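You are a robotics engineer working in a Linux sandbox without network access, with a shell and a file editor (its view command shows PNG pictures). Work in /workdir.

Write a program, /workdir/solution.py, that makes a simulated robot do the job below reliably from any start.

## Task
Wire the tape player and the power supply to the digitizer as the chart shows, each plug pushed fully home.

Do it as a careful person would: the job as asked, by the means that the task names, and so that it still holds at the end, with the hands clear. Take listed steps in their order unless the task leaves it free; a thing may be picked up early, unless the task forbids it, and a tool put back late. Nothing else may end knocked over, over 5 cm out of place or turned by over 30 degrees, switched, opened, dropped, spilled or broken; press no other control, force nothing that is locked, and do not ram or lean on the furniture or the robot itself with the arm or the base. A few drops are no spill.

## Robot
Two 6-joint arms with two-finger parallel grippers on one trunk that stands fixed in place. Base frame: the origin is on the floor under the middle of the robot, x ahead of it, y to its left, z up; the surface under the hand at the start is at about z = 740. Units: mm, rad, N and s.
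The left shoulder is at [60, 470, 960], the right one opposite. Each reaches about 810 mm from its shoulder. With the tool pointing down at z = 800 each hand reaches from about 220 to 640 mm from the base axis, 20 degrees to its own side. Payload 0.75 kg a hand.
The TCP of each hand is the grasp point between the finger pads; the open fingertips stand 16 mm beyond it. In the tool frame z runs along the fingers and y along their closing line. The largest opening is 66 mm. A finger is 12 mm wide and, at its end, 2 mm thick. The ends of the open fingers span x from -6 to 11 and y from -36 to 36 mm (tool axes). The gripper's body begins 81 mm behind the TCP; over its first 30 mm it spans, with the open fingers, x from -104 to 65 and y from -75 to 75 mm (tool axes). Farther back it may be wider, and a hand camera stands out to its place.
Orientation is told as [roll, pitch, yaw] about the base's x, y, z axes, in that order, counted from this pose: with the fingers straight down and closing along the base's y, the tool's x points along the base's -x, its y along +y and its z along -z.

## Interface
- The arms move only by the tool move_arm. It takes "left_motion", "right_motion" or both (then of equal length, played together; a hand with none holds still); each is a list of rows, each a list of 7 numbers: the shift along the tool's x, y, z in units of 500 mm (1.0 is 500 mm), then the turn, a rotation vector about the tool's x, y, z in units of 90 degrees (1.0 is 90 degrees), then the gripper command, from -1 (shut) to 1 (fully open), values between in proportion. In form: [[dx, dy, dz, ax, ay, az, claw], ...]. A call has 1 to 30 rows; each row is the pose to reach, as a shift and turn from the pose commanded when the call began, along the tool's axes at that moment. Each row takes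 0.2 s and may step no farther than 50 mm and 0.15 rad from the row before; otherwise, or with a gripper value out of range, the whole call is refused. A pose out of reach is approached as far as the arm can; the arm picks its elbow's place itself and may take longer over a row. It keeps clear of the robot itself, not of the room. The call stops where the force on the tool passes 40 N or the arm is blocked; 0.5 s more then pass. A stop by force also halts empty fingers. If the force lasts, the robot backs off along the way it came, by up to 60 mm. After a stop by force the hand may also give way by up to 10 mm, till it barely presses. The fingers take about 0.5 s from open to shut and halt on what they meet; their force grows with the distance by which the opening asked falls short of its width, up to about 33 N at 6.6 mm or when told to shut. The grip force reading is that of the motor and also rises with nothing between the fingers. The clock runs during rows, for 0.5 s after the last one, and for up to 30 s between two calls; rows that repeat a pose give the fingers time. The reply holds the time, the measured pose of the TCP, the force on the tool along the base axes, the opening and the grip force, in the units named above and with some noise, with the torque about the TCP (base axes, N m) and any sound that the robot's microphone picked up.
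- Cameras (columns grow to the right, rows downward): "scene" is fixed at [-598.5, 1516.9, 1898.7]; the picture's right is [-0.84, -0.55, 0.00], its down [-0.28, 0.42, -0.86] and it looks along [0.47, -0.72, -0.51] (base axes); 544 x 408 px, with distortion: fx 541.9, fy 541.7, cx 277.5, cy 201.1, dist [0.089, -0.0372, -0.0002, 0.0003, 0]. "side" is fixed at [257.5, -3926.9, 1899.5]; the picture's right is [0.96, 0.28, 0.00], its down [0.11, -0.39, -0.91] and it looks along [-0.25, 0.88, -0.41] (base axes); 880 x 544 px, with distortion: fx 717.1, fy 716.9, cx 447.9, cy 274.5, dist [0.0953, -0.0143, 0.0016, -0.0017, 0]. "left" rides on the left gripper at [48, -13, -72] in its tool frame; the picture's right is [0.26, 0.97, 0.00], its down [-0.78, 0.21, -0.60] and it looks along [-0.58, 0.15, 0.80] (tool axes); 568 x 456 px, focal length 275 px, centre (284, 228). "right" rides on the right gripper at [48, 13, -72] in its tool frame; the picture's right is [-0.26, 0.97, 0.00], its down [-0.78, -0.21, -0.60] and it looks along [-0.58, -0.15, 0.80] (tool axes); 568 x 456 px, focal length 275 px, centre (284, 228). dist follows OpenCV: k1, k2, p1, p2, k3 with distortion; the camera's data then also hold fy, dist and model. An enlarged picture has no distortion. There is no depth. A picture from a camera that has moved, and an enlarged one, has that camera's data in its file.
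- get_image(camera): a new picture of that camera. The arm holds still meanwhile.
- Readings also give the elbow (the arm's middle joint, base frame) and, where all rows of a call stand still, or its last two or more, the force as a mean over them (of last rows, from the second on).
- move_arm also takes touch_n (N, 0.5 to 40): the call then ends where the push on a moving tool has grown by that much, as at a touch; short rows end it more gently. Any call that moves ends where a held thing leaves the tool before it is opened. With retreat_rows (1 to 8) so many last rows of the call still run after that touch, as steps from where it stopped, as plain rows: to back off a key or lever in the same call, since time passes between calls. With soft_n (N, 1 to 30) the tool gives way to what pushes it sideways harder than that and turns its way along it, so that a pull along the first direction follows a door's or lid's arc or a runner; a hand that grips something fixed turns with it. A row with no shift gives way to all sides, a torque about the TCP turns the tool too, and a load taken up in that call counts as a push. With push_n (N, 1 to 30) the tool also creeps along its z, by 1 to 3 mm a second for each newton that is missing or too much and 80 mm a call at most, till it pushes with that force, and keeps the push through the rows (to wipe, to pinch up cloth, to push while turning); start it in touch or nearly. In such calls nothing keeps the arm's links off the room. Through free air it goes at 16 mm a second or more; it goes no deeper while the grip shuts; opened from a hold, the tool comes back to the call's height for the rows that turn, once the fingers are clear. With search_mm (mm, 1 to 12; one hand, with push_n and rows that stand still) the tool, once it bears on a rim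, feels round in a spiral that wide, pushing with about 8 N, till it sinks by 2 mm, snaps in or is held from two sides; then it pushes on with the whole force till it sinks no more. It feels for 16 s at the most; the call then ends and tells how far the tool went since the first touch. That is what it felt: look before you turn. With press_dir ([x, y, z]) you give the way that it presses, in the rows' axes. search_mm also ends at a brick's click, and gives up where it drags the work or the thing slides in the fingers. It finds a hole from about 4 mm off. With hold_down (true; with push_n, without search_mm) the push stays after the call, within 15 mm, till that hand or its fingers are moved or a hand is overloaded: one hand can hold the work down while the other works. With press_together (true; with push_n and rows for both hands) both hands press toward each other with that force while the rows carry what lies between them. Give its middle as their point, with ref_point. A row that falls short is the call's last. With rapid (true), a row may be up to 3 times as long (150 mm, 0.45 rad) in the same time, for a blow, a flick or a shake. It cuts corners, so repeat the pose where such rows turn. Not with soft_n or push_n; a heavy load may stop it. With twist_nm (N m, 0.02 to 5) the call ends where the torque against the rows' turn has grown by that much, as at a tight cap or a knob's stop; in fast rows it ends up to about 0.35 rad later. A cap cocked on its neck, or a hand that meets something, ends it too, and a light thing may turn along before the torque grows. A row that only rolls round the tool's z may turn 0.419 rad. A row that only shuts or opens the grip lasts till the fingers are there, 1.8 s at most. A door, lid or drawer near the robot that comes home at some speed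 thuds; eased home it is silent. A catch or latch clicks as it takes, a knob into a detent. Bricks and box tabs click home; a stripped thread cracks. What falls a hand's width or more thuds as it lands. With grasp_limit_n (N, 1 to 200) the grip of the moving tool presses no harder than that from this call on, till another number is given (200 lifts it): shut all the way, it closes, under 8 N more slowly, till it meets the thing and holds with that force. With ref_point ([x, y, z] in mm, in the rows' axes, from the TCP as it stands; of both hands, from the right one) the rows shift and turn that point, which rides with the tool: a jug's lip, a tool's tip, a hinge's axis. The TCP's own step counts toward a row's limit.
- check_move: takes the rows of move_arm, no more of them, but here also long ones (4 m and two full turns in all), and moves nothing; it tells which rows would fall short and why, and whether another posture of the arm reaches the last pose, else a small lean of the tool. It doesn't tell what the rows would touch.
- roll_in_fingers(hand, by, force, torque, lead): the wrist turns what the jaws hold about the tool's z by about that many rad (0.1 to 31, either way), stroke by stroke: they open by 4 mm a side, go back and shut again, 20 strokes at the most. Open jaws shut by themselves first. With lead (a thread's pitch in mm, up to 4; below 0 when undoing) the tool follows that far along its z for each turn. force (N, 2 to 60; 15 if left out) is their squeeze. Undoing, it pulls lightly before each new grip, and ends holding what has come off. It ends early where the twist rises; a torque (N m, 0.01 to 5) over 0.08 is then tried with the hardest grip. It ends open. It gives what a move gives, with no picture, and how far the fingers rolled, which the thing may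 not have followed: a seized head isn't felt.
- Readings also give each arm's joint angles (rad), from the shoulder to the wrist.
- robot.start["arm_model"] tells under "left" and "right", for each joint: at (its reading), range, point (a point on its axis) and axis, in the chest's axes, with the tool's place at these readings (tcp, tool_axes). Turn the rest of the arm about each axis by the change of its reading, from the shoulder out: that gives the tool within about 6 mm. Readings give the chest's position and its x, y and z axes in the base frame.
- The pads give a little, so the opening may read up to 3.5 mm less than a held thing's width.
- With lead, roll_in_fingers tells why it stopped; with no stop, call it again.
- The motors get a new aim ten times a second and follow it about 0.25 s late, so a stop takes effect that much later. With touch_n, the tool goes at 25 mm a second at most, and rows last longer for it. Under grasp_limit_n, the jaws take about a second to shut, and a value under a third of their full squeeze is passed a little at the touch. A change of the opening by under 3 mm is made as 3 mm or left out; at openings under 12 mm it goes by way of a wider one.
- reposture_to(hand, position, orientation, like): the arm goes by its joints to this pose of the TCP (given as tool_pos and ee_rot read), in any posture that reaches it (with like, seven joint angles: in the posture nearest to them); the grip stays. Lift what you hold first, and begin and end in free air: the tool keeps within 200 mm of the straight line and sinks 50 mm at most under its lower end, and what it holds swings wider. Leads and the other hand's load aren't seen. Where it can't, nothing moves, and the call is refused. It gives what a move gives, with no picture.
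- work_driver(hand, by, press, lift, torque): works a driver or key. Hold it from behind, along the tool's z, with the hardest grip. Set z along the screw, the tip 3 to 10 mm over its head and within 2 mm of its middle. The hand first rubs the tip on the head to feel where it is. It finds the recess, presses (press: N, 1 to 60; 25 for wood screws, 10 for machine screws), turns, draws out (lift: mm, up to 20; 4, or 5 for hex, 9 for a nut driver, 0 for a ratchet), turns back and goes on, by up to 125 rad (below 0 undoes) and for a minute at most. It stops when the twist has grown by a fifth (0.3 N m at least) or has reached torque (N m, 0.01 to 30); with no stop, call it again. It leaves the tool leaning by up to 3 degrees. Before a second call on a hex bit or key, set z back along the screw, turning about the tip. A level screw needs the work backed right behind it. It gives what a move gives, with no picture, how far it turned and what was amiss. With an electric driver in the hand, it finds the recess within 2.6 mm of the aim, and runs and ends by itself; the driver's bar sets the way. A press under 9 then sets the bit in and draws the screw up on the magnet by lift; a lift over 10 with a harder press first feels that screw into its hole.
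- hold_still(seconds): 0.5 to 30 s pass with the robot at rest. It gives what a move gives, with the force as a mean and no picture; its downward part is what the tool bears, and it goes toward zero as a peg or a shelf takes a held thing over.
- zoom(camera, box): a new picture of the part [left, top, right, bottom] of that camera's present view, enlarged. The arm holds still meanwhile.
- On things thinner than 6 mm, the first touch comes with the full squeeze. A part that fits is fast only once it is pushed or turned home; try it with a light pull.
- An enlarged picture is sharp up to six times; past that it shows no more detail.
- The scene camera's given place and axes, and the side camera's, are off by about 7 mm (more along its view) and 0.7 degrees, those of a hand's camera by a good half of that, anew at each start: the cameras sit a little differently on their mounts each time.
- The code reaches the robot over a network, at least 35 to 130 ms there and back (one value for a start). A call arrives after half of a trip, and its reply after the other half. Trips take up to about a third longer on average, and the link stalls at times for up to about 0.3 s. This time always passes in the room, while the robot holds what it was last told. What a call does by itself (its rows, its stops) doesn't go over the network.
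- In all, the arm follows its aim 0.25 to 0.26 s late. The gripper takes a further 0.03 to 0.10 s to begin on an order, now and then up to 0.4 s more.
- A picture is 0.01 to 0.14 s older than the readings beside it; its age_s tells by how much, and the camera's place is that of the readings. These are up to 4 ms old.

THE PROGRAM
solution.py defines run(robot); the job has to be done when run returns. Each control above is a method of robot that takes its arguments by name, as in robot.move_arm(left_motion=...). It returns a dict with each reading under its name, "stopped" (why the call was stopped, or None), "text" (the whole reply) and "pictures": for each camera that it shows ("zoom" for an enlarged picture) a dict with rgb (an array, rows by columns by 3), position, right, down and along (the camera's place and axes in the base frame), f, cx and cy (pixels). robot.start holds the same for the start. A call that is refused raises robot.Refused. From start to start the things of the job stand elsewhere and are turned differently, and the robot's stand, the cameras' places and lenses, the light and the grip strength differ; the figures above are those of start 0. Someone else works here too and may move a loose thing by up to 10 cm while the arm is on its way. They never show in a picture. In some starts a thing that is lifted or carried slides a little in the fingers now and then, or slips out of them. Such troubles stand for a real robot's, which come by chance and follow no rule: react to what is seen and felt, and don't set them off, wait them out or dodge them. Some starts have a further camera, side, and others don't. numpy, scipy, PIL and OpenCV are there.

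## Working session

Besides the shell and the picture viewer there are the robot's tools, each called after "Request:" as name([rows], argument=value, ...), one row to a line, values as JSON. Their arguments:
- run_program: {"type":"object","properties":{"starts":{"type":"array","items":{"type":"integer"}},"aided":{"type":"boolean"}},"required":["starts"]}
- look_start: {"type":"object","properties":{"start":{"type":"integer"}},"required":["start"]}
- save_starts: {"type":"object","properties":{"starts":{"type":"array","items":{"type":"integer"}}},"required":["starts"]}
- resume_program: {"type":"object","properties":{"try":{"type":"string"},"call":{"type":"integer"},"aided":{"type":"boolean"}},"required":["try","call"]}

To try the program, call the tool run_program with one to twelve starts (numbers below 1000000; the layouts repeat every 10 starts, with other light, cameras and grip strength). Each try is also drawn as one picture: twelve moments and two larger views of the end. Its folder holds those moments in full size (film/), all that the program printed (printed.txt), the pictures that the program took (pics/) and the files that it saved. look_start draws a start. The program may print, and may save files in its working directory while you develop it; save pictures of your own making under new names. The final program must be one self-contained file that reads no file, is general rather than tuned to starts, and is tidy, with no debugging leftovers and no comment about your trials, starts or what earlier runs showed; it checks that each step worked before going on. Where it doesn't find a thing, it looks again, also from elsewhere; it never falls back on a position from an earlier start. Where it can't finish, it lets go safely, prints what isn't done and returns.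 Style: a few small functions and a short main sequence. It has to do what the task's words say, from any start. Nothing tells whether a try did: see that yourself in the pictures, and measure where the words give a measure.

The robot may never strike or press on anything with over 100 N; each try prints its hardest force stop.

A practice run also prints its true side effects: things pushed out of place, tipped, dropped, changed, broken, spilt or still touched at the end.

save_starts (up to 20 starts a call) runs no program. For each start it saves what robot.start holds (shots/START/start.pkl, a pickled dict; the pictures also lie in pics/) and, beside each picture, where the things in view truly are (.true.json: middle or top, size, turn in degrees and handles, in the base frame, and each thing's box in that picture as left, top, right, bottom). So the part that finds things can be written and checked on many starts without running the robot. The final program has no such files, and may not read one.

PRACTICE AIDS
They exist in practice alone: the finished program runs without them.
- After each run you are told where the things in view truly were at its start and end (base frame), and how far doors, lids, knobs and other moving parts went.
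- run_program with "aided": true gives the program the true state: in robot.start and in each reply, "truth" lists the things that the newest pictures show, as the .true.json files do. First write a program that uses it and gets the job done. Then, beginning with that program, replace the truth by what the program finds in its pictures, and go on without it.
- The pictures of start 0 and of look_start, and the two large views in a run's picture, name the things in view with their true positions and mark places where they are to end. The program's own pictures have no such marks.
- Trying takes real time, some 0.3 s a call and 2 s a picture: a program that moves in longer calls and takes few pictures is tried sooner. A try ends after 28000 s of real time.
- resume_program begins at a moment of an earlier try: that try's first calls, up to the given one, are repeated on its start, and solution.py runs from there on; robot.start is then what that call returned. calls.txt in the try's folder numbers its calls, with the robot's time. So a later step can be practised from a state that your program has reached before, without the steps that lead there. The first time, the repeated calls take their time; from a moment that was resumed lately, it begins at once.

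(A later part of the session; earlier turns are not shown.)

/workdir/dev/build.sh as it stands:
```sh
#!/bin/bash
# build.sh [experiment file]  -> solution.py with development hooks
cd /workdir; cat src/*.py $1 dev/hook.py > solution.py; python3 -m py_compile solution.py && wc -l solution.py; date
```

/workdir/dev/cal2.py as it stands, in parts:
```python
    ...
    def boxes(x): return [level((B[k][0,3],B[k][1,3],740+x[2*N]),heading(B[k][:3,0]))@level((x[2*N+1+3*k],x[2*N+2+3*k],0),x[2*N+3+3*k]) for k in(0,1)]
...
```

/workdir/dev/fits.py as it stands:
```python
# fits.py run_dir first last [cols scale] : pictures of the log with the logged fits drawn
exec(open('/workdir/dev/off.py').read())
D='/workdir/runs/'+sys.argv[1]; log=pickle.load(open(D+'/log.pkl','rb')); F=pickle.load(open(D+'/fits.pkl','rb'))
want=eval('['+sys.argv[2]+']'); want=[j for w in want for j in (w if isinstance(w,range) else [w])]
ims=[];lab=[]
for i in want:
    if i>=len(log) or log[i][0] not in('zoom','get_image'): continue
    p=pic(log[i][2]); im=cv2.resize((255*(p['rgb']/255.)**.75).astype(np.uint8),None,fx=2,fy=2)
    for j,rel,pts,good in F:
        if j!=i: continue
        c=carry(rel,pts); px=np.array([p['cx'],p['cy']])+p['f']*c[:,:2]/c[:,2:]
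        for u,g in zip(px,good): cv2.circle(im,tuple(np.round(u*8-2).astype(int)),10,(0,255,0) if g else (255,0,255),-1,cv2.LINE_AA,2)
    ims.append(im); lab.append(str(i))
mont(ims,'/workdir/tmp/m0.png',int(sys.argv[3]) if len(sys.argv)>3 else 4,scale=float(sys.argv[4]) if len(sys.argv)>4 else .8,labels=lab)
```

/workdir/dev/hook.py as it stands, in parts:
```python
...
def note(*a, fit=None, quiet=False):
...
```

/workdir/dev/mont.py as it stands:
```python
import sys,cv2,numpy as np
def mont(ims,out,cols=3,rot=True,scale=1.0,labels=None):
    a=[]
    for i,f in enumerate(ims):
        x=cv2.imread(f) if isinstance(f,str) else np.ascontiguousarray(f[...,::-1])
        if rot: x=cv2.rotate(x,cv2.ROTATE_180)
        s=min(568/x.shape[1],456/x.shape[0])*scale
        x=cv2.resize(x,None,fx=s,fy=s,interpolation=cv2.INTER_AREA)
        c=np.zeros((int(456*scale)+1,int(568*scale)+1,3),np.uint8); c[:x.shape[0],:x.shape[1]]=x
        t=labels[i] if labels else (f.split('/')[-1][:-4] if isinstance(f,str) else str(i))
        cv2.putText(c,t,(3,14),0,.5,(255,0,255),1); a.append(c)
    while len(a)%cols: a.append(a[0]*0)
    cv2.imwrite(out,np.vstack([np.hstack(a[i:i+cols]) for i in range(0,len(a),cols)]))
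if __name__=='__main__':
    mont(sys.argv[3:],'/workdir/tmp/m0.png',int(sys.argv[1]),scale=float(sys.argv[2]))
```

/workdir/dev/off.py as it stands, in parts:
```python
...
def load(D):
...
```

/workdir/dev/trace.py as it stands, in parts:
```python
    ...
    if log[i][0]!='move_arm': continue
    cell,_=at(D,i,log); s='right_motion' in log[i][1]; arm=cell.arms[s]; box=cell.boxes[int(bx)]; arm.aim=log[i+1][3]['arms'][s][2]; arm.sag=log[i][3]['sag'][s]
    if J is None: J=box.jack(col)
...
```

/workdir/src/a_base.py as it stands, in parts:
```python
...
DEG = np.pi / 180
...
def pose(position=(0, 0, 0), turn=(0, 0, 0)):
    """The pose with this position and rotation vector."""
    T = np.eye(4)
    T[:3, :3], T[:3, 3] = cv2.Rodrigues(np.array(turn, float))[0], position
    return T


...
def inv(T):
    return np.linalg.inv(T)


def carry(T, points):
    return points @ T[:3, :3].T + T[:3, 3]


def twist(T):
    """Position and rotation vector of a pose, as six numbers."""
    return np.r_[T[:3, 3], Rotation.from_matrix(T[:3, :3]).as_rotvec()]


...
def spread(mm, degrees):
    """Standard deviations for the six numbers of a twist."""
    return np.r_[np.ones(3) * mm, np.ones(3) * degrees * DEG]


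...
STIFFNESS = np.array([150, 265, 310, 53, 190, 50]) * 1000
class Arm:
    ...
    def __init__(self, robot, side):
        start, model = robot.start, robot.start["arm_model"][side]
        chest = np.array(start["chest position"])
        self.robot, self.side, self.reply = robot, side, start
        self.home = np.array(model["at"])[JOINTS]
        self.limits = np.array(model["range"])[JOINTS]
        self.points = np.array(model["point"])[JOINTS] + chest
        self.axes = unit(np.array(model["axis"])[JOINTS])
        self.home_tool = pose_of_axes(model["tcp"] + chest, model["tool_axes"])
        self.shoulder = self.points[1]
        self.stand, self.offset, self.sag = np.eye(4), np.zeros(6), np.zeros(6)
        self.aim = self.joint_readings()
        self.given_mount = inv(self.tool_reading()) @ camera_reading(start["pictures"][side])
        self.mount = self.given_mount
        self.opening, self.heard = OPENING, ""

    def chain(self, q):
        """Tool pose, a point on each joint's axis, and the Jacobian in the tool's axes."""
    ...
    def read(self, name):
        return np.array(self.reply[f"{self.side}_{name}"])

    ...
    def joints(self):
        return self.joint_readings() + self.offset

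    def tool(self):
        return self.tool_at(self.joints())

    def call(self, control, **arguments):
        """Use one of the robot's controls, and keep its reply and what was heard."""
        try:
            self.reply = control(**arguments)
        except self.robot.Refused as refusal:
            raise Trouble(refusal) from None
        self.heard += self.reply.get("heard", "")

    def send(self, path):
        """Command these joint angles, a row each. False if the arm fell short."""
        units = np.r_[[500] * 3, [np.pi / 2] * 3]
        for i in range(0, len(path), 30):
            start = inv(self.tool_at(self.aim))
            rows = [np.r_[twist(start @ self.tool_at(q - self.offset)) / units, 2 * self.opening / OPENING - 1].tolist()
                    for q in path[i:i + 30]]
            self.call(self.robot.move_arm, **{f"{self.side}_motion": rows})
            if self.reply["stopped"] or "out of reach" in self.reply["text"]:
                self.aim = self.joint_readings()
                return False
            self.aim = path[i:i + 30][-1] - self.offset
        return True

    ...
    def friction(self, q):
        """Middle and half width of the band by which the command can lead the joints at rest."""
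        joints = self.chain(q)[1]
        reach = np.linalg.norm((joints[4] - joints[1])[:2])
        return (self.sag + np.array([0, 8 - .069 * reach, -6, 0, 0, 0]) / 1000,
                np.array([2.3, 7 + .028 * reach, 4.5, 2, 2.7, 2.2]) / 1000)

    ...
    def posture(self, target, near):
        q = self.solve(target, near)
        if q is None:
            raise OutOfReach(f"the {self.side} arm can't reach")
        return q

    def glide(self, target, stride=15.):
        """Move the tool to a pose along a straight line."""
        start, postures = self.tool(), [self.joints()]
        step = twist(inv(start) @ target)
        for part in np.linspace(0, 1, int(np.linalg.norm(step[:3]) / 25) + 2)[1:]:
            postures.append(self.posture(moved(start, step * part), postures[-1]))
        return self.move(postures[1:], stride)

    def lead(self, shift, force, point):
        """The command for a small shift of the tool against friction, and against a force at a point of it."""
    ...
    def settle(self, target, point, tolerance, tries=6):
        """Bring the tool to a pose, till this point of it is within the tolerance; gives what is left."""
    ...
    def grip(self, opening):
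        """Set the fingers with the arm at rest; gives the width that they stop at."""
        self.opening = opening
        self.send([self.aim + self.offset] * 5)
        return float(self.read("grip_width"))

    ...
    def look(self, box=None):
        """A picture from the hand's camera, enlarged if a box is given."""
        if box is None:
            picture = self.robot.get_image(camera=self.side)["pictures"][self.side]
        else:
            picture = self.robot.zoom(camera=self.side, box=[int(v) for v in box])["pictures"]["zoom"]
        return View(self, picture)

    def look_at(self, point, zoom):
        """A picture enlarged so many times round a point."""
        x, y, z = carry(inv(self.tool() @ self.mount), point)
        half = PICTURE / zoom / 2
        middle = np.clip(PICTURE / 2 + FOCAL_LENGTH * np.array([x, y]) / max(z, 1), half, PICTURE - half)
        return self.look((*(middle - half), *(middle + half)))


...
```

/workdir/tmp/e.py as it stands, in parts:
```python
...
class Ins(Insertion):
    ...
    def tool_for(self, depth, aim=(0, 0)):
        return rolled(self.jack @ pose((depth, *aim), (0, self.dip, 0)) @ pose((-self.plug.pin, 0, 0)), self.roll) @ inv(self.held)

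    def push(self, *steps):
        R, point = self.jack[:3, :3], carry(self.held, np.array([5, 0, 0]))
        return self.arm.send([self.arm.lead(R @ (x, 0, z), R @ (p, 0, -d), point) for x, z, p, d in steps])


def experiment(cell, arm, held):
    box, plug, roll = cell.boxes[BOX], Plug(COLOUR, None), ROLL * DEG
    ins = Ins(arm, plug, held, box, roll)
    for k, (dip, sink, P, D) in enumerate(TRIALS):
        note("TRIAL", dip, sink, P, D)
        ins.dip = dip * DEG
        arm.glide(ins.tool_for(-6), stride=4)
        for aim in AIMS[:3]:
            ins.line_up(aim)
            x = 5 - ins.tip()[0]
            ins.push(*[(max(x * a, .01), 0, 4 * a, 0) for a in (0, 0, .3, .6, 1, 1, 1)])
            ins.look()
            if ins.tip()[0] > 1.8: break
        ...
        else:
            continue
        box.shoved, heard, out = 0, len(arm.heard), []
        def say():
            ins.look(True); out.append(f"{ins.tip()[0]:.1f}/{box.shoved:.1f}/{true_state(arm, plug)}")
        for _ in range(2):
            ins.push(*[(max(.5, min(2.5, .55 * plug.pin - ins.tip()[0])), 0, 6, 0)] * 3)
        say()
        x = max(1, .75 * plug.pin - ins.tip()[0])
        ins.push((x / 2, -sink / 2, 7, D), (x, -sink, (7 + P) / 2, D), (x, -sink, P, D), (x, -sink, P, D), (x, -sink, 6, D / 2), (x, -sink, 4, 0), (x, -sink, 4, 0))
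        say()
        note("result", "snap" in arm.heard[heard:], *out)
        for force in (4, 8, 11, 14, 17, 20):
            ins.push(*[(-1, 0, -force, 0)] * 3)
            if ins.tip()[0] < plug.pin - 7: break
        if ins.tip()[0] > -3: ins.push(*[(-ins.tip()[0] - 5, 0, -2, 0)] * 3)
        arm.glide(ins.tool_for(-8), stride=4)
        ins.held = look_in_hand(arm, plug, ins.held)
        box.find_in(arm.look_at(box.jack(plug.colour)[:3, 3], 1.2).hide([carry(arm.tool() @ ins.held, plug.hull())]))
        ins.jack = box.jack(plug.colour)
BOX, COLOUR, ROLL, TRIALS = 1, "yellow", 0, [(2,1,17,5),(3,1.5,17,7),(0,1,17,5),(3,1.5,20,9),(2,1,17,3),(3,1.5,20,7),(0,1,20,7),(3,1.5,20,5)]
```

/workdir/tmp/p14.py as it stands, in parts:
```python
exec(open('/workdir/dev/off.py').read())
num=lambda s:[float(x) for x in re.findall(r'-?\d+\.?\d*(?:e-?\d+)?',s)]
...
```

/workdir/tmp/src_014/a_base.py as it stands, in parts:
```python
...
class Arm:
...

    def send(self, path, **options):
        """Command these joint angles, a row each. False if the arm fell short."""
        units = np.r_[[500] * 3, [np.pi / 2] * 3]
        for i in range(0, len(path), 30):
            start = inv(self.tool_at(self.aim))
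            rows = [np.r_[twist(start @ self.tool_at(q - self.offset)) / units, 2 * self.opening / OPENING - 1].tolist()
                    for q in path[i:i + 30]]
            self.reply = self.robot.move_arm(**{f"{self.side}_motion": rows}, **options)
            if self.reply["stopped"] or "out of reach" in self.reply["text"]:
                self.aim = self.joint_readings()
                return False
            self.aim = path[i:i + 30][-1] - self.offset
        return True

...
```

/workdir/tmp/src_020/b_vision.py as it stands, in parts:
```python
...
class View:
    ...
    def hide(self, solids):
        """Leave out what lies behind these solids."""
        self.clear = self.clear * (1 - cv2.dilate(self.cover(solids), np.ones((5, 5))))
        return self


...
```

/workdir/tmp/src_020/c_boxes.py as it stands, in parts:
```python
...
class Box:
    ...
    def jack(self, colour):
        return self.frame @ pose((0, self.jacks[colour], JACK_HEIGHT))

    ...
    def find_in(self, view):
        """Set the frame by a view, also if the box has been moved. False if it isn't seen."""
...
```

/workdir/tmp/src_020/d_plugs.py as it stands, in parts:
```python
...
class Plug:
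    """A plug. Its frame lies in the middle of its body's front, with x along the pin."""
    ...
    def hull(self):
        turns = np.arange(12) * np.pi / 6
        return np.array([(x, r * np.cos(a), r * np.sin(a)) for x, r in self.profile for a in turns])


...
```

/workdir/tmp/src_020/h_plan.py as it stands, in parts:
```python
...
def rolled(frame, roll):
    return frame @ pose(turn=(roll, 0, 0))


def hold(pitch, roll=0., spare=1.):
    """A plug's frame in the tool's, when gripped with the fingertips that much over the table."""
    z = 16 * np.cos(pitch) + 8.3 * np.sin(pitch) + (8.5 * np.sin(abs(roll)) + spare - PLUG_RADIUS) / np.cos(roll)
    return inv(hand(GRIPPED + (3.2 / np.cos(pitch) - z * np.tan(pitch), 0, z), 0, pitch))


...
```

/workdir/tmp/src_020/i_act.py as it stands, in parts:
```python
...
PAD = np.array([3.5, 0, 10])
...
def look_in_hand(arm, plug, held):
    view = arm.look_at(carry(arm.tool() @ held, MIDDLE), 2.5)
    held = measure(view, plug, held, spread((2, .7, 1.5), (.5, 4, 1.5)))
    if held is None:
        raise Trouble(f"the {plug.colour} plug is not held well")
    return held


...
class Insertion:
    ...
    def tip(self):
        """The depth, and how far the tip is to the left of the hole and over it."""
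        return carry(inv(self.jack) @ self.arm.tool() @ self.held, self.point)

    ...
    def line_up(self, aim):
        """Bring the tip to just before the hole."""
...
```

```bash
cd /workdir && awk -F'[][]' '$2>=104' runs/023_start8/notes.txt | cut -c1-110 | head -40; python3 dev/fits.py 023_start8 "13,15,54,56,87,89,108,120" 4 0.6
```

```text
[106] tip [6.8 0. 0.3] 19 0.83 [ 0.3 0.1 0.1 -0.2]
[108] tip [ 8.1 -0.1 -0.8] 15 0.65 [12.5 0.5 -1.2 -1.2]
[108] result False 6.8/0.3/-3 8.1/12.8/4
[113] find digitizer 36 0.92 0.0 [-2.2 -0.1 -1. -0.1 -0. -1.1]
[113] TRIAL 0 1 20 7
[115] tip [-5.5 -0.6 -0.2] 20 0.8 [-1.4 0.1 -0.5 -0.4]
[117] tip [ 3.2 -0.3 0. ] 16 0.76 [-0.1 -0. -0. -0.1]
[120] tip [ 7.7 -0.2 0.1] 16 0.8 [ 0.4 0. -0. -0.4]
[122] tip [10.6 -0.5 0.1] 6 0.26 [11.2 1.6 -0.3 -0. ]
[122] result False 7.7/0.4/1 21.8/0.4/1
[128] find digitizer 30 0.77 0.6 [15.6 91.4 -0.3 -0. -0. -3.9]
[128] TRIAL 3 1.5 20 5
[130] tip [-4.3 0.6 0.4] 3 0.12 [-0.9 -0.4 -0.1 0. ]
[131] tip [-4.4 0. 0.3] 3 0.11 [-0.8 0.1 -0. 0. ]
[132] tip [-4.2 0.1 0.3] 4 0.15 [-1. 0.1 -0. 0. ]
[133] tip [-4.2 0.4 0.3] 4 0.16 [-1. -0.2 -0. 0. ]
[134] tip [-4.3 0.4 0.3] 4 0.15 [-0.9 -0.2 -0. 0. ]
[135] tip [-4.1 0. 0.4] 4 0.17 [-1. 0.1 -0.1 0. ]
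[137] tip [12.6 0.6 2.9] 6 0.33 [0.7 0. 0.1 0.1]
[140] tip [13.4 0.8 2.9] 4 0.22 [1. 0. 0.1 0. ]
[142] tip [10.6 -0. -0.5] 5 0.24 [13.1 1.1 -0.2 -0.4]
[142] result False 14.4/0.0/-2 23.8/0.0/-2
[147] find digitizer 30 0.88 0.6 [18.2 91.4 -0.9 0. -0. -2.6]
```

View /workdir/tmp/m0.png

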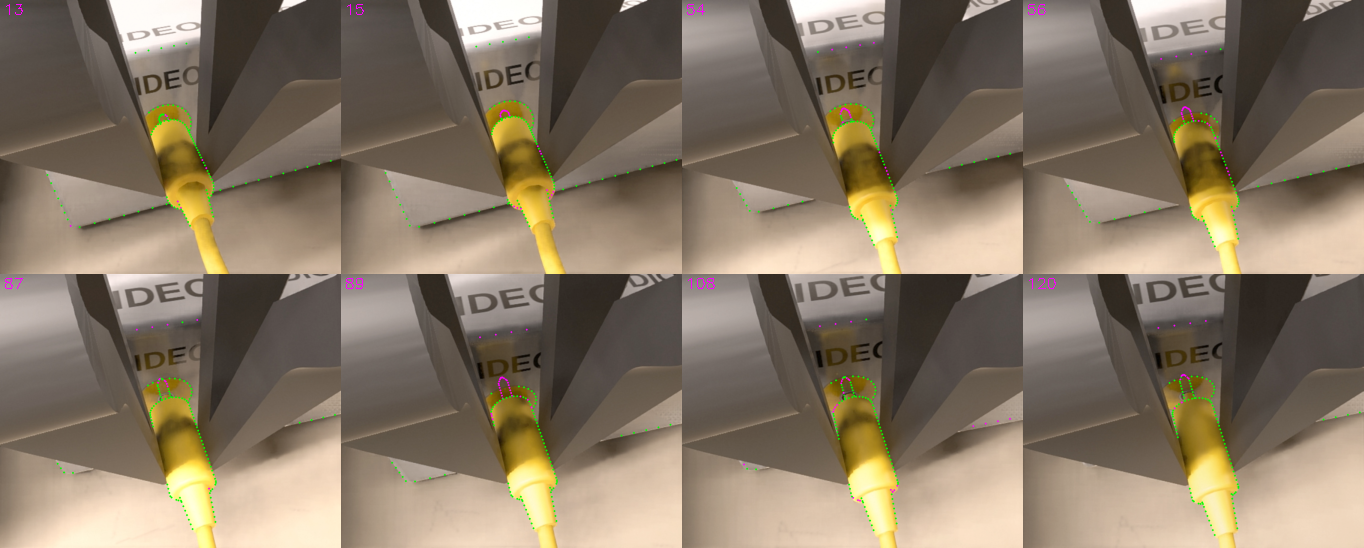

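```bash
cd /workdir && python3 - <<'E'
s=open('tmp/e7.py').read()
s=s.replace('''        for force in (4, 8, 11, 14, 17, 20):''','''        regrip()
        for force in (4, 8, 11, 14, 17, 20):''')
s=s.replace('''    for k, (dip, sink, P, D) in enumerate(TRIALS):
''','''    def regrip():
        ins.dip = 0
        depth = min(ins.tip()[0], plug.pin - .5)
        arm.grip(20)
        ins.held = hold(PITCH * DEG) @ pose((-FORWARD, 0, 0))
        arm.settle(ins.tool_for(depth), PAD, .8, 4)
        arm.grip(0)
        ins.held = look_in_hand(arm, plug, ins.held)
        ins.look(True)
        note("result regrip", twist(inv(hold(PITCH * DEG)) @ ins.held) / spread(1, 1), ins.tip())
    for k, (dip, sink, P, D) in enumerate(TRIALS):
''')
open('tmp/e8.py','w').write(s)
E
(cat tmp/e8.py; echo 'BOX, COLOUR, ROLL, PITCH, FORWARD, TRIALS = 1, "yellow", 0, 24, 9, [(0,0,7,0),(0,.5,17,6),(2,1,19,8),(0,.5,19,8),(2,1,21,11),(2,.5,17,5),(0,.5,22,11),(2,.5,19,6)]') > tmp/e.py; python3 dev/resume.py 020_start8 108 tmp/e.py
```

```text
1752 solution.py
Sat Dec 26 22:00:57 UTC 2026
```

Request:
resume_program(try="020_start8", call=108, aided=true)

```text
start 8: the program ran to its end; ended at 448 s after 216 calls; force stops 0; side effects: vt yellow lead b is still touched; picture: runs/024_start8/film.png
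truly, at the start (base frame, mm): yellow lead middle [447.0, -150.0, 743.0]; yellow plug middle [570.0, 25.0, 746.0], turned -35.0 degrees; yellow plug middle [323.0, -325.0, 746.0], turned 144.0 degrees; white lead middle [449.0, 35.0, 744.0]; white plug middle [588.0, 235.0, 746.0], turned -36.0 degrees; white plug middle [300.0, -156.0, 746.0], turned 136.0 degrees; red lead middle [409.0, -26.0, 743.0]; red plug middle [588.0, 179.0, 746.0], turned 157.0 degrees; red plug middle [205.0, -219.0, 746.0], turned -40.0 degrees; black lead middle [384.0, -175.0, 743.0]; black plug middle [508.0, -29.0, 746.0], turned 137.0 degrees; black plug middle [260.0, -321.0, 746.0], turned 129.0 degrees; digitizer middle [492.0, -325.0, 777.0], turned -141.0 degrees; power supply middle [349.0, -464.0, 777.0], turned -134.0 degrees; wiring chart middle [573.0, -569.0, 882.0], turned -134.0 degrees
truly, at the end (base frame, mm): yellow lead middle [453.0, -99.0, 756.0]; yellow plug middle [569.0, 26.0, 747.0], turned -46.0 degrees; yellow plug middle [512.0, -223.0, 784.0], turned -155.0 degrees; white lead middle [448.0, 36.0, 744.0]; white plug middle [589.0, 235.0, 747.0], turned -27.0 degrees; white plug middle [301.0, -157.0, 747.0], turned 136.0 degrees; red lead middle [409.0, -26.0, 743.0]; red plug middle [588.0, 179.0, 746.0], turned 156.0 degrees; red plug middle [205.0, -219.0, 747.0], turned -33.0 degrees; black lead middle [382.0, -173.0, 744.0]; black plug middle [504.0, -24.0, 747.0], turned -40.0 degrees; black plug middle [256.0, -318.0, 747.0], turned 139.0 degrees; digitizer middle [502.0, -351.0, 777.0], turned -149.0 degrees; tape player middle [771.0, -120.0, 785.0], turned -139.0 degrees; power supply middle [348.0, -464.0, 777.0], turned -134.0 degrees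; wiring chart middle [573.0, -569.0, 882.0], turned -134.0 degrees
```

```bash
cd /workdir && grep  "TRIAL\|result\|rror" runs/024_start8/notes.txt | cut -c1-200
```

```text
[0] TRIAL 0 0 7 0
[29] result False 7.8/-0.1/0 8.1/0.2/0
[36] result regrip [-9.2 0.2 0.3 0. 0.3 -0.2] [ 9. -0.2 -0.2]
[41] TRIAL 0 0.5 17 6
[50] result True 8.1/-0.2/1 14.1/2.2/1
[58] result regrip [-8.5 0.3 -0.5 -0. -0. 0.3] [14.2 -0. -0.2]
[64] TRIAL 2 1 19 8
[75] result False 8.4/-0.3/-2 10.1/-0.3/2
[79] result regrip [-9.2 -0.4 -2. -0. 3.8 -2.2] [ 8.9 -1.1 -4.7]
[84] TRIAL 0 0.5 19 8
[112] TRIAL 2 1 21 11
[123] result False 7.9/0.3/-1 9.4/0.4/3
[129] result regrip [-9.8 0.1 -1.1 0. -0.3 -1. ] [ 8.7 -0.2 -0.3]
[134] TRIAL 2 0.5 17 5
[147] result False 7.7/-0.1/-2 10.3/10.4/0
[155] result regrip [-10. -0.1 -2.1 -0. -0.2 -1.8] [ 9.7 -0.2 -0.2]
[160] TRIAL 0 0.5 22 11
[185] result False 8.3/-0.1/0 9.4/12.6/3
[191] result regrip [-9. 0.4 -0.1 0. -0.3 0.7] [ 9. -0.1 -0.2]
[196] TRIAL 2 0.5 19 6
[205] result True 8.0/0.1/-1 13.9/10.0/1
[210] result regrip [-8.7 0.2 0.2 0. 0.2 -0.5] [14. -0.1 -0.1]
```

```bash
cd /workdir && python3 - <<'E'
s=open('tmp/e8.py').read()
s=s.replace("for k, (dip, sink, P, D) in enumerate(TRIALS):","for k, (front, A, D, Ps) in enumerate(TRIALS):\n        dip = 0")
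s=s.replace('note("TRIAL", dip, sink, P, D)','note("TRIAL", front, A, D, Ps)')
a=s.index("        x = max(1, .75 * plug.pin"); b=s.index('        note("result", "snap"')
s=s[:a]+'''        for P in Ps:
            ins.twist(A * DEG, P, D)
            say()
            if "snap" in arm.heard[heard:] or box.shoved > 4: break
'''+s[b:]
s=s.replace("        regrip()\n","        regrip(TRIALS[min(k + 1, len(TRIALS) - 1)][0])\n").replace("def regrip():","def regrip(FORWARD):")
s=s.replace('''

def experiment(''','''
    def twist(self, angle, p, d):
        arm, R, point = self.arm, self.jack[:3, :3], carry(self.held, np.array([5, 0, 0]))
        start = pose(R @ (1, 0, -.5)) @ arm.tool() @ self.held
        before, path = arm.joints(), []
        for turn in angle * np.array([0, 0] + [.5, 1, 1, .33, -.33, -1, -1, -.33, .33, 1, 1, .33, -.33, -1, -1, -.5, 0]):
            pass
        turns = angle * np.array([0, .5, 1, 1, .33, -.33, -1, -1, -.33, .33, 1, 1, .33, -.33, -1, -1, -.5, 0, 0])
        qs = [arm.posture(rolled(start, turn) @ inv(self.held), before) for turn in turns]
        way = np.zeros(6)
        for k, q in enumerate(qs):
            step = q - qs[k - 1] if k and turns[k] != turns[k - 1] else qs[min(k + 1, len(qs) - 1)] - q
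            way = np.clip(step / .002, -1, 1) if np.any(step) else way
            T, _, J = arm.chain(q)
            force, (middle, band) = R @ (p * min(1, (k + 1) / 3), 0, -d) @ T[:3, :3], arm.friction(q)
            path.append(q + middle + way * band + np.r_[force, np.cross(point, force)] @ J / STIFFNESS)
        return arm.send(path)


def experiment(''')
s=s.replace('''        for turn in angle * np.array([0, 0] + [.5, 1, 1, .33, -.33, -1, -1, -.33, .33, 1, 1, .33, -.33, -1, -1, -.5, 0]):
            pass
''','')
open('tmp/e9.py','w').write(s)
E
(cat tmp/e9.py; echo 'BOX, COLOUR, ROLL, PITCH, TRIALS = 1, "yellow", 0, 24, [(0,10,0,[7,8,9,10]),(0,10,6,[10,12,14,16]),(0,10,10,[12,14,16,18]),(9,10,7,[10,12,14,16]),(9,10,10,[12,14,16,18]),(9,10,13,[14,16,18,20])]') > tmp/e.py; python3 dev/resume.py 020_start8 108 tmp/e.py
```

```text
1769 solution.py
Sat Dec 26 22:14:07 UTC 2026
```

Request:
resume_program(try="020_start8", call=108, aided=true)

```text
start 8: the program ran to its end; ended at 438 s after 183 calls; force stops 0; side effects: vt yellow lead b is still touched; picture: runs/025_start8/film.png
truly, at the start (base frame, mm): yellow lead middle [447.0, -150.0, 743.0]; yellow plug middle [570.0, 25.0, 746.0], turned -35.0 degrees; yellow plug middle [323.0, -325.0, 746.0], turned 144.0 degrees; white lead middle [449.0, 35.0, 744.0]; white plug middle [588.0, 235.0, 746.0], turned -36.0 degrees; white plug middle [300.0, -156.0, 746.0], turned 136.0 degrees; red lead middle [409.0, -26.0, 743.0]; red plug middle [588.0, 179.0, 746.0], turned 157.0 degrees; red plug middle [205.0, -219.0, 746.0], turned -40.0 degrees; black lead middle [384.0, -175.0, 743.0]; black plug middle [508.0, -29.0, 746.0], turned 137.0 degrees; black plug middle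 [260.0, -321.0, 746.0], turned 129.0 degrees; digitizer middle [492.0, -325.0, 777.0], turned -141.0 degrees; power supply middle [349.0, -464.0, 777.0], turned -134.0 degrees; wiring chart middle [573.0, -569.0, 882.0], turned -134.0 degrees
truly, at the end (base frame, mm): yellow lead middle [459.0, -103.0, 755.0]; yellow plug middle [569.0, 26.0, 747.0], turned -45.0 degrees; yellow plug middle [522.0, -227.0, 784.0], turned -152.0 degrees; white lead middle [448.0, 36.0, 744.0]; white plug middle [588.0, 235.0, 747.0], turned -36.0 degrees; white plug middle [300.0, -157.0, 746.0], turned 139.0 degrees; red lead middle [409.0, -26.0, 743.0]; red plug middle [588.0, 179.0, 746.0], turned 157.0 degrees; red plug middle [205.0, -219.0, 747.0], turned -35.0 degrees; black lead middle [383.0, -173.0, 744.0]; black plug middle [504.0, -24.0, 747.0], turned -41.0 degrees; black plug middle [257.0, -319.0, 747.0], turned 139.0 degrees; digitizer middle [506.0, -352.0, 777.0], turned -151.0 degrees; tape player middle [771.0, -120.0, 785.0], turned -139.0 degrees; power supply middle [349.0, -464.0, 777.0], turned -134.0 degrees; wiring chart middle [573.0, -569.0, 882.0], turned -134.0 degrees
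```

```bash
cd /workdir && grep  "TRIAL\|result\|rror\|!!" runs/025_start8/notes.txt | cut -c1-200
```

```text
[0] TRIAL 0 10 0 [7, 8, 9, 10]
[14] result False 7.8/0.0/0 9.1/3.0/-1 9.4/6.2/-1
[20] result regrip [-0.2 -0.1 0.5 -0. -0.5 -1.3] [ 8.8 -0.2 0.2]
[25] TRIAL 0 10 6 [10, 12, 14, 16]
[51] result False 7.3/0.2/0 8.5/1.7/2 8.6/8.2/2
[59] result regrip [-0.1 -0.2 2.5 -0. 0.6 -1.6] [ 8. -0.1 0.2]
[64] TRIAL 0 10 10 [12, 14, 16, 18]
[87] result False 7.6/-0.3/-1 8.8/2.7/3 8.6/10.0/3
[95] result regrip [-9.3 -0.2 -3.1 0. -0.2 -3. ] [ 8.3 -0.1 -0.2]
[100] TRIAL 9 10 7 [10, 12, 14, 16]
[113] result False 7.3/-0.2/3 7.7/2.5/2 8.6/6.8/2
[121] result regrip [-9. 0.2 -0.4 0. 0.1 -0.8] [ 8.1 -0. -0.1]
[126] TRIAL 9 10 10 [12, 14, 16, 18]
[143] result False 8.1/-0.1/1 10.0/2.7/2 11.0/10.3/2
[148] result regrip [-9.4 0.2 0.1 0. -0.2 -0.6] [11.1 0. -0. ]
[154] TRIAL 9 10 13 [14, 16, 18, 20]
```

```bash
cd /workdir && python3 - <<'E'
s=open('tmp/e8.py').read()
s=s.replace("for k, (dip, sink, P, D) in enumerate(TRIALS):","for k, (front, turn, P, D, side) in enumerate(TRIALS):\n        dip, sink = 0, .3\n        if turn * DEG != ins.roll:\n            arm.glide(ins.tool_for(-14), stride=4)\n            for ins.roll in np.linspace(ins.roll, turn * DEG, 4)[1:]: arm.glide(ins.tool_for(-14))\n            ins.look()")
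s=s.replace('note("TRIAL", dip, sink, P, D)','note("TRIAL", front, turn, P, D, side); ins.side = side')
s=s.replace("R @ (p, 0, -d)","R @ (p, self.side * (d > 0), -d)")
s=s.replace("        regrip()\n","        regrip(TRIALS[min(k + 1, len(TRIALS) - 1)][0])\n").replace("def regrip():","def regrip(FORWARD):")
open('tmp/e10.py','w').write(s)
E
(cat tmp/e10.py; echo 'BOX, COLOUR, ROLL, PITCH, TRIALS = 1, "yellow", 0, 24, [(0,50,18,8,-2),(0,50,20,11,-3),(9,50,18,8,-2),(9,50,20,11,-3),(9,50,22,14,-4),(9,50,20,11,-3),(9,35,19,9,-3),(9,35,19,9,-3)]') > tmp/e.py; python3 dev/resume.py 020_start8 108 tmp/e.py
```

```text
1757 solution.py
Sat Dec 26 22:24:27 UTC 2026
```

Request:
resume_program(try="020_start8", call=108, aided=true)

```text
start 8: the program crashed; ended at 249 s after 56 calls; force stops 0; side effects: none; picture: runs/026_start8/film.png
truly, at the start (base frame, mm): yellow lead middle [447.0, -150.0, 743.0]; yellow plug middle [570.0, 25.0, 746.0], turned -35.0 degrees; yellow plug middle [323.0, -325.0, 746.0], turned 144.0 degrees; white lead middle [449.0, 35.0, 744.0]; white plug middle [588.0, 235.0, 746.0], turned -36.0 degrees; white plug middle [300.0, -156.0, 746.0], turned 136.0 degrees; red lead middle [409.0, -26.0, 743.0]; red plug middle [588.0, 179.0, 746.0], turned 157.0 degrees; red plug middle [205.0, -219.0, 746.0], turned -40.0 degrees; black lead middle [384.0, -175.0, 743.0]; black plug middle [508.0, -29.0, 746.0], turned 137.0 degrees; black plug middle [260.0, -321.0, 746.0], turned 129.0 degrees; digitizer middle [492.0, -325.0, 777.0], turned -141.0 degrees; power supply middle [349.0, -464.0, 777.0], turned -134.0 degrees; wiring chart middle [573.0, -569.0, 882.0], turned -134.0 degrees
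truly, at the end (base frame, mm): yellow lead middle [481.0, -124.0, 743.0]; yellow plug middle [572.0, 27.0, 747.0], turned -46.0 degrees; yellow plug middle [581.0, -206.0, 746.0], turned -94.0 degrees; white lead middle [448.0, 36.0, 744.0]; white plug middle [589.0, 235.0, 747.0], turned -33.0 degrees; white plug middle [301.0, -157.0, 747.0], turned 139.0 degrees; red lead middle [409.0, -26.0, 743.0]; red plug middle [588.0, 179.0, 746.0], turned 157.0 degrees; red plug middle [205.0, -219.0, 747.0], turned -34.0 degrees; black lead middle [384.0, -174.0, 743.0]; black plug middle [508.0, -28.0, 747.0], turned -40.0 degrees; black plug middle [259.0, -321.0, 747.0], turned 138.0 degrees; digitizer middle [494.0, -326.0, 777.0], turned -143.0 degrees; tape player middle [771.0, -120.0, 785.0], turned -139.0 degrees; power supply middle [349.0, -464.0, 777.0], turned -134.0 degrees; wiring chart middle [573.0, -569.0, 882.0], turned -134.0 degrees
Traceback (most recent call last):
  File "solution.py", line 1752, in run
    _run(_Spy(robot))
    ~~~~^^^^^^^^^^^^^
  File "solution.py", line 1708, in run
    experiment(cell, arm, None if st["rel"] is None else arm.mount @ st["rel"])
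    ~~~~~~~~~~^^^^^^^^^^^^^^^^^^^^^^^^^^^^^^^^^^^^^^^^^^^^^^^^^^^^^^^^^^^^^^^^^
  File "solution.py", line 1684, in experiment
    regrip(TRIALS[min(k + 1, len(TRIALS) - 1)][0])
    ~~~~~~^^^^^^^^^^^^^^^^^^^^^^^^^^^^^^^^^^^^^^^^
  File "solution.py", line 1653, in regrip
    ins.held = look_in_hand(arm, plug, ins.held)
               ~~~~~~~~~~~~^^^^^^^^^^^^^^^^^^^^^
  File "solution.py", line 1303, in look_in_hand
    raise Trouble(f"the {plug.colour} plug is not held well")
<run_path>.Trouble: the yellow plug is not held well
```

```bash
cd /workdir && grep  "TRIAL\|result\|rror\|!!" runs/026_start8/notes.txt | cut -c1-200
```

```text
[5] TRIAL 0 50 18 8 -2
[49] result False 36.4/0.5/3 47.5/0.5/2
    regrip(TRIALS[min(k + 1, len(TRIALS) - 1)][0])
```

```bash
cd /workdir && head -32 runs/026_start8/notes.txt | cut -c1-100 | paste - - ; python3 dev/fits.py 026_start8 "$(grep -o '^\[[0-9]*\] tip' runs/026_start8/notes.txt | tr -dc '0-9\n' | sed -n '1p;2p;4p;7p;10p;13p' | paste -sd,)" 3 0.6
```

```text
[5] tip [-10.5 -1.1 0.7] 24 0.89 [-0.4 0.8 -0.1 0.2]	[5] TRIAL 0 50 18 8 -2
[7] tip [-9.5 -1.4 2. ] 28 1.0 [ 0.7 -0.4 0.3 0.4]	[13] tip [-2.2 0.7 6.1] 35 1.0 [ 0. -0.1 -0.1 0.2]
[19] tip [ 0.2 7.1 12. ] 30 1.0 [-0.3 -0.1 -0.3 -0.2]	[25] tip [ 2.1 12.7 19.6] 25 0.93 [1.3 0.4 0.3 0.3]
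[31] tip [14.3 16. 33.7] 43 0.88 [ 1.9 1.6 0.4 -1.9]	[37] tip [ 7.2 21.7 40.7] 34 0.89 [ 0.3 -0. -0.1 0.4]
[44] tip [12.5 32. 67.1] 59 0.98 [-0.8 -0.2 0.1 -0.6]	[47] tip [36.2 33.5 95.3] 19 1.0 [ 0.5 0.8 0.1 -0. ]
[49] tip [47.5 31.3 96.3] 11 1.0 [-0. -0.6 -0. -0. ]	[49] result False 36.4/0.5/3 47.5/0.5/2
[56] held 0.0 12 0.21 [ 4.1 -0.4 0.2 -0. -0.8 -0.3]	Traceback (most recent call last):
  File "solution.py", line 1752, in run	    _run(_Spy(robot))
    ~~~~^^^^^^^^^^^^^	  File "solution.py", line 1708, in run
    experiment(cell, arm, None if st["rel"] is None else arm.mount @ st["rel"])	    ~~~~~~~~~~^^^^^^^^^^^^^^^^^^^^^^^^^^^^^^^^^^^^^^^^^^^^^^^^^^^^^^^^^^^^^^^^^
  File "solution.py", line 1684, in experiment	    regrip(TRIALS[min(k + 1, len(TRIALS) - 1)][0])
    ~~~~~~^^^^^^^^^^^^^^^^^^^^^^^^^^^^^^^^^^^^^^^^	  File "solution.py", line 1653, in regrip
    ins.held = look_in_hand(arm, plug, ins.held)	               ~~~~~~~~~~~~^^^^^^^^^^^^^^^^^^^^^
  File "solution.py", line 1303, in look_in_hand	    raise Trouble(f"the {plug.colour} plug is not held well")
<run_path>.Trouble: the yellow plug is not held well	
cpu 2 s, 11 pictures	
```

View /workdir/tmp/m0.png

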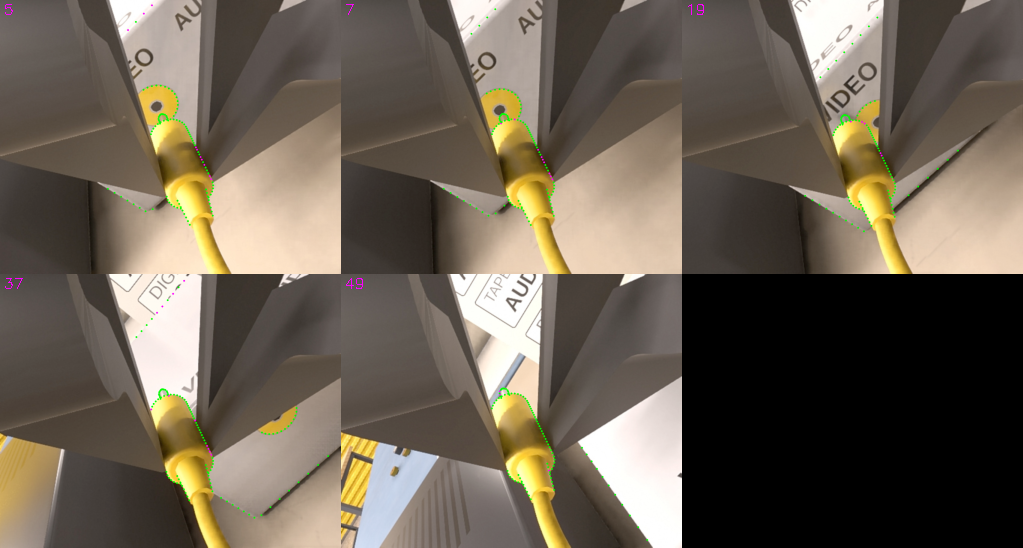

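```bash
cd /workdir && cat > tmp/t.py <<'E'
exec(open('/workdir/dev/off.py').read())
np.set_printoptions(precision=3,suppress=True,linewidth=200)
log=pickle.load(open('runs/026_start8/log.pkl','rb'))
print(np.array(log[0][2]['arm_model']['right']['range']).T)
for i in range(1,16):
    n,k,o,st=log[i]
    if n=='move_arm': print(i,len(k['right_motion']),o['right_joint angles'],log[i+1][3]['arms'][1][2],o['text'].split('clock')[0][:200].replace('\n',' '))
E
python3 tmp/t.py
```

```text
[[-3.054 -1.815  0.     0.035 -3.054 -1.833 -3.054]
 [ 3.054  1.222  0.     3.107  3.054  2.199  3.054]]
1 8 [0.74, 0.764, 0.0, 1.337, -0.438, 1.122, 1.857] [ 0.748  0.734  1.33  -0.446  1.127  1.864] 
2 6 [0.754, 0.62, 0.0, 1.653, -0.651, 0.735, 2.175] [ 0.759  0.578  1.651 -0.658  0.733  2.181] 
3 6 [0.766, 0.562, 0.0, 1.888, -1.271, 0.469, 2.896] [ 0.769  0.522  1.892 -1.288  0.465  2.909] 
4 8 [0.77, 0.565, 0.0, 1.913, -1.415, 0.485, 3.061] [ 0.77   0.566  1.912 -1.415  0.485  3.061] 
6 10 [0.77, 0.565, 0.0, 1.915, -1.429, 0.494, 3.068] [ 0.77   0.565  1.915 -1.429  0.494  3.068] 
8 6 [0.768, 0.565, 0.0, 1.915, -1.426, 0.503, 3.063] [ 0.769  0.566  1.915 -1.426  0.503  3.063] 
9 6 [0.768, 0.565, 0.0, 1.915, -1.421, 0.503, 3.053] [ 0.767  0.566  1.915 -1.421  0.503  3.053] 
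10 6 [0.764, 0.565, 0.0, 1.911, -1.419, 0.508, 3.049] [ 0.765  0.566  1.911 -1.419  0.507  3.049] 
11 6 [0.761, 0.565, 0.0, 1.908, -1.421, 0.508, 3.044] [ 0.761  0.566  1.908 -1.421  0.508  3.044] 
12 6 [0.759, 0.565, 0.0, 1.904, -1.424, 0.508, 3.053] [ 0.76   0.566  1.903 -1.424  0.508  3.053] 
14 6 [0.757, 0.567, 0.0, 1.902, -1.436, 0.511, 3.056] [ 0.758  0.567  1.902 -1.436  0.511  3.056] 
15 6 [0.757, 0.567, 0.0, 1.901, -1.45, 0.511, 3.072] [ 0.757  0.567  1.9   -1.45   0.511  3.072] 
```

```bash
cd /workdir && awk -F'[][]' '$2>=75 && $2<=112' runs/024_start8/notes.txt | cut -c1-100 | paste - - ; python3 dev/fits.py 024_start8 "43,50,79,86,88,90" 3 0.8
```

```text
[75] tip [10.1 -0.3 -1.1] 44 0.94 [-0. -0.1 -0. -0.1]	[75] result False 8.4/-0.3/-2 10.1/-0.3/2
[79] tip [ 8.9 -1.1 -4.7] 41 0.91 [-0.1 -0.1 0.2 0. ]	[79] result regrip [-9.2 -0.4 -2. -0. 3.8 -2.2] [ 8.9 -1.1 -4.7]
[84] find digitizer 65 0.97 0.55 [ 0.1 0.3 0.5 -0.2 -0.2 -0.2]	[84] TRIAL 0 0.5 19 8
[86] tip [-5.5 -1.3 0.1] 43 1.0 [ 0.2 -0. -0.2 0.2]	[92] tip [-3.4 -0.5 -1.1] 44 1.0 [ 0.2 -0.2 0.1 -0. ]
[94] tip [ 1.1 -0.6 -1.1] 44 1.0 [-0.3 0.1 -0.2 -0. ]	[96] tip [-5.8 0.3 -0.3] 44 1.0 [ 0.6 -0.2 0.2 0.1]
[100] tip [-3.3 -0.1 1.5] 43 1.0 [-0.3 0.3 -0.1 -0. ]	[102] tip [1.1 0.2 0.8] 42 1.0 [-0.2 -0.1 0. 0.1]
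[104] tip [-6.1 1. 0.8] 42 1.0 [ 0.1 0.1 -0.1 0. ]	[109] tip [-3.4 -0.1 -0.7] 45 0.98 [ 0.2 -0.2 -0.2 -0.1]
[111] tip [ 0.6 -0.6 -1.2] 43 0.98 [-0.1 0.2 0.2 0. ]	[112] TRIAL 2 1 21 11
```

View /workdir/tmp/m0.png

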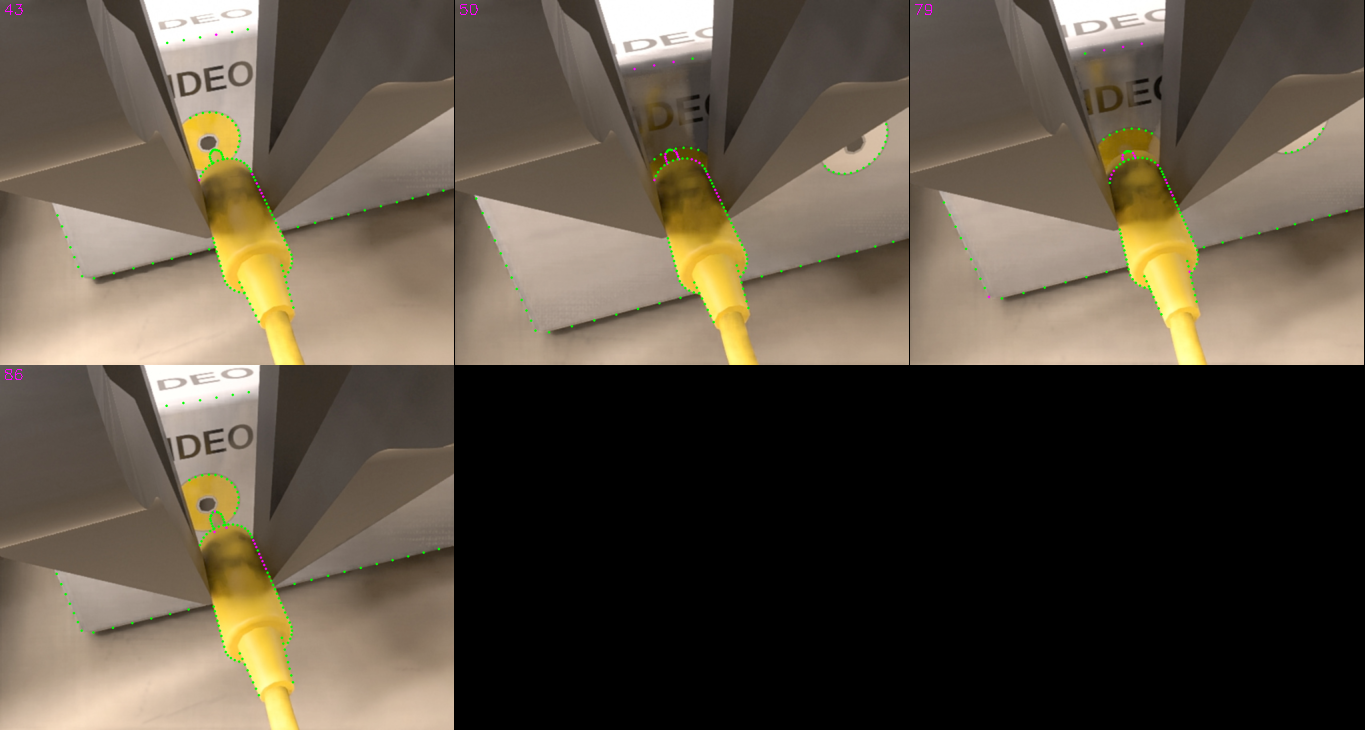

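```bash
cd /workdir && python3 - <<'E'
p='src/a_base.py'; s=open(p).read()
s=s.replace('''self.call(self.robot.move_arm, **{f"{self.side}_motion": rows})''','''self.call(self.robot.move_arm, **{f"{self.side}_motion": rows}, **options)''').replace('def send(self, path):','def send(self, path, **options):')
open(p,'w').write(s)
E
cat > tmp/e11.py <<'E'


def true_state(arm, plug):
    tr = [t for t in arm.reply.get("truth", []) if t["name"] == plug.colour + " plug"]
    return min(tr, key=lambda t: np.linalg.norm(t["centre"] - arm.tool()[:3, 3]))["tilt"] - 90 if tr else None


class Ins(Insertion):
    def push(self, shift, *steps, **options):
        R, point = self.jack[:3, :3], carry(self.held, np.array([3, 0, 0]))
        return self.arm.send([self.arm.lead(R @ shift * max(part, .001), R @ (p, 0, -d), point) for part, p, d in steps], **options)

    def enter(self, depth):
        if not self.line_up((0, 0)): return False
        for k in range(5):
            x, y, z = self.tip()
            if x > depth - 1.2: return True
            self.push((depth - x, -y, -z) if x < -1.2 or x > 2 else (1.2, -y, -z), (0, 0, 0), (0, 0, 0), (.5, 1, 0), (1, 2, 0), (1, 2, 0))
            self.look()
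        return self.tip()[0] > 2


def experiment(cell, arm, held):
    box, plug, roll = cell.boxes[BOX], Plug(COLOUR, None), ROLL * DEG
    ins = Ins(arm, plug, held, box, roll)
    def regrip():
        depth = min(ins.tip()[0], plug.pin - 1.5)
        arm.grip(20)
        ins.held = hold(PITCH * DEG) @ pose((-FORWARD, 0, 0))
        arm.settle(ins.tool_for(depth), PAD, .8, 4)
        arm.grip(0)
        ins.held = look_in_hand(arm, plug, ins.held)
        ins.look(True)
    def out():
        for force in (4, 8, 11, 14, 17, 20):
            ins.push((-1, 0, 0), *[(1, -force, -2)] * 3)
            if ins.tip()[0] < plug.pin - 7: break
        if ins.tip()[0] > -3: ins.push((-ins.tip()[0] - 5, 0, 0), *[(1, -2, 0)] * 3)
        arm.glide(ins.tool_for(-6), stride=4)
        ins.held = look_in_hand(arm, plug, ins.held)
        box.find_in(arm.look_at(box.jack(plug.colour)[:3, 3], 1.2).hide([carry(arm.tool() @ ins.held, plug.hull())]))
        ins.jack = box.jack(plug.colour)
    ins.enter(4)
    for _ in range(2): ins.push((2, 0, 0), *[(1, 6, 0)] * 3)
    ins.look(True); regrip(); out()
    for start, D, P, brake in TRIALS:
        note("TRIAL", start, D, P, brake)
        if not ins.enter(start): continue
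        box.shoved, heard, res = 0, len(arm.heard), [f"{ins.tip()[0]:.1f}"]
        for again in range(2):
            x = max(1, plug.pin - 2.5 - ins.tip()[0])
            ins.push((x, 0, -.3), (0, 0, D), (0, 0, D), (1, P, D), (1, brake, D), (1, 4, D / 2), (1, 4, 0), rapid=True)
            ins.look(True); res.append(f"{ins.tip()[0]:.1f}/{box.shoved:.1f}/{true_state(arm, plug)}")
            if "snap" in arm.heard[heard:] or box.shoved > 8: break
        note("result", "snap" in arm.heard[heard:], *res)
        regrip(); out()
E
(cat tmp/e11.py; echo 'BOX, COLOUR, ROLL, PITCH, FORWARD, TRIALS = 1, "yellow", 0, 24, 10, [(3.5,5,20,4),(3.5,7,24,4),(3.5,5,28,-4),(3.5,7,32,-4),(3.5,6,24,4),(3.5,6,28,0),(3.5,8,28,0)]') > tmp/e.py; python3 dev/resume.py 020_start8 108 tmp/e.py
```

```text
1746 solution.py
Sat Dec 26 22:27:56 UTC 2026
```

Request:
resume_program(try="020_start8", call=108, aided=true)

```text
start 8: the program ran to its end; ended at 380 s after 176 calls; force stops 0; side effects: vt yellow lead b is still touched; picture: runs/027_start8/film.png
truly, at the start (base frame, mm): yellow lead middle [447.0, -150.0, 743.0]; yellow plug middle [570.0, 25.0, 746.0], turned -35.0 degrees; yellow plug middle [323.0, -325.0, 746.0], turned 144.0 degrees; white lead middle [449.0, 35.0, 744.0]; white plug middle [588.0, 235.0, 746.0], turned -36.0 degrees; white plug middle [300.0, -156.0, 746.0], turned 136.0 degrees; red lead middle [409.0, -26.0, 743.0]; red plug middle [588.0, 179.0, 746.0], turned 157.0 degrees; red plug middle [205.0, -219.0, 746.0], turned -40.0 degrees; black lead middle [384.0, -175.0, 743.0]; black plug middle [508.0, -29.0, 746.0], turned 137.0 degrees; black plug middle [260.0, -321.0, 746.0], turned 129.0 degrees; digitizer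 middle [492.0, -325.0, 777.0], turned -141.0 degrees; power supply middle [349.0, -464.0, 777.0], turned -134.0 degrees; wiring chart middle [573.0, -569.0, 882.0], turned -134.0 degrees
truly, at the end (base frame, mm): yellow lead middle [474.0, -119.0, 757.0]; yellow plug middle [570.0, 27.0, 747.0], turned -47.0 degrees; yellow plug middle [544.0, -254.0, 786.0], turned -159.0 degrees; white lead middle [448.0, 36.0, 744.0]; white plug middle [588.0, 235.0, 747.0], turned -36.0 degrees; white plug middle [300.0, -157.0, 746.0], turned 139.0 degrees; red lead middle [409.0, -26.0, 743.0]; red plug middle [588.0, 179.0, 746.0], turned 156.0 degrees; red plug middle [205.0, -219.0, 747.0], turned -32.0 degrees; black lead middle [382.0, -173.0, 743.0]; black plug middle [505.0, -26.0, 747.0], turned -40.0 degrees; black plug middle [258.0, -319.0, 747.0], turned 139.0 degrees; digitizer middle [519.0, -377.0, 777.0], turned -155.0 degrees; tape player middle [771.0, -120.0, 785.0], turned -139.0 degrees; power supply middle [348.0, -467.0, 777.0], turned -138.0 degrees; wiring chart middle [574.0, -573.0, 882.0], turned -135.0 degrees
```

```bash
cd /workdir && grep  "TRIAL\|result\|rror\|!!" runs/027_start8/notes.txt | cut -c1-200
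```

```text
[33] TRIAL 3.5 5 20 4
[40] result False 2.9 10.2/0.3/1 10.1/0.4/1
[51] TRIAL 3.5 7 24 4
[58] result False 2.3 8.9/14.9/1
[71] TRIAL 3.5 5 28 -4
[76] result False 3.0 9.7/8.4/1
[86] TRIAL 3.5 7 32 -4
[99] TRIAL 3.5 6 24 4
[112] result False 2.3 9.3/6.6/2 9.3/15.9/2
[124] TRIAL 3.5 6 28 0
[136] result False 3.0 9.3/6.7/-1 9.7/16.7/-1
[149] TRIAL 3.5 8 28 0
[166] result False 3.7 7.7/7.1/3 7.8/18.2/2
```

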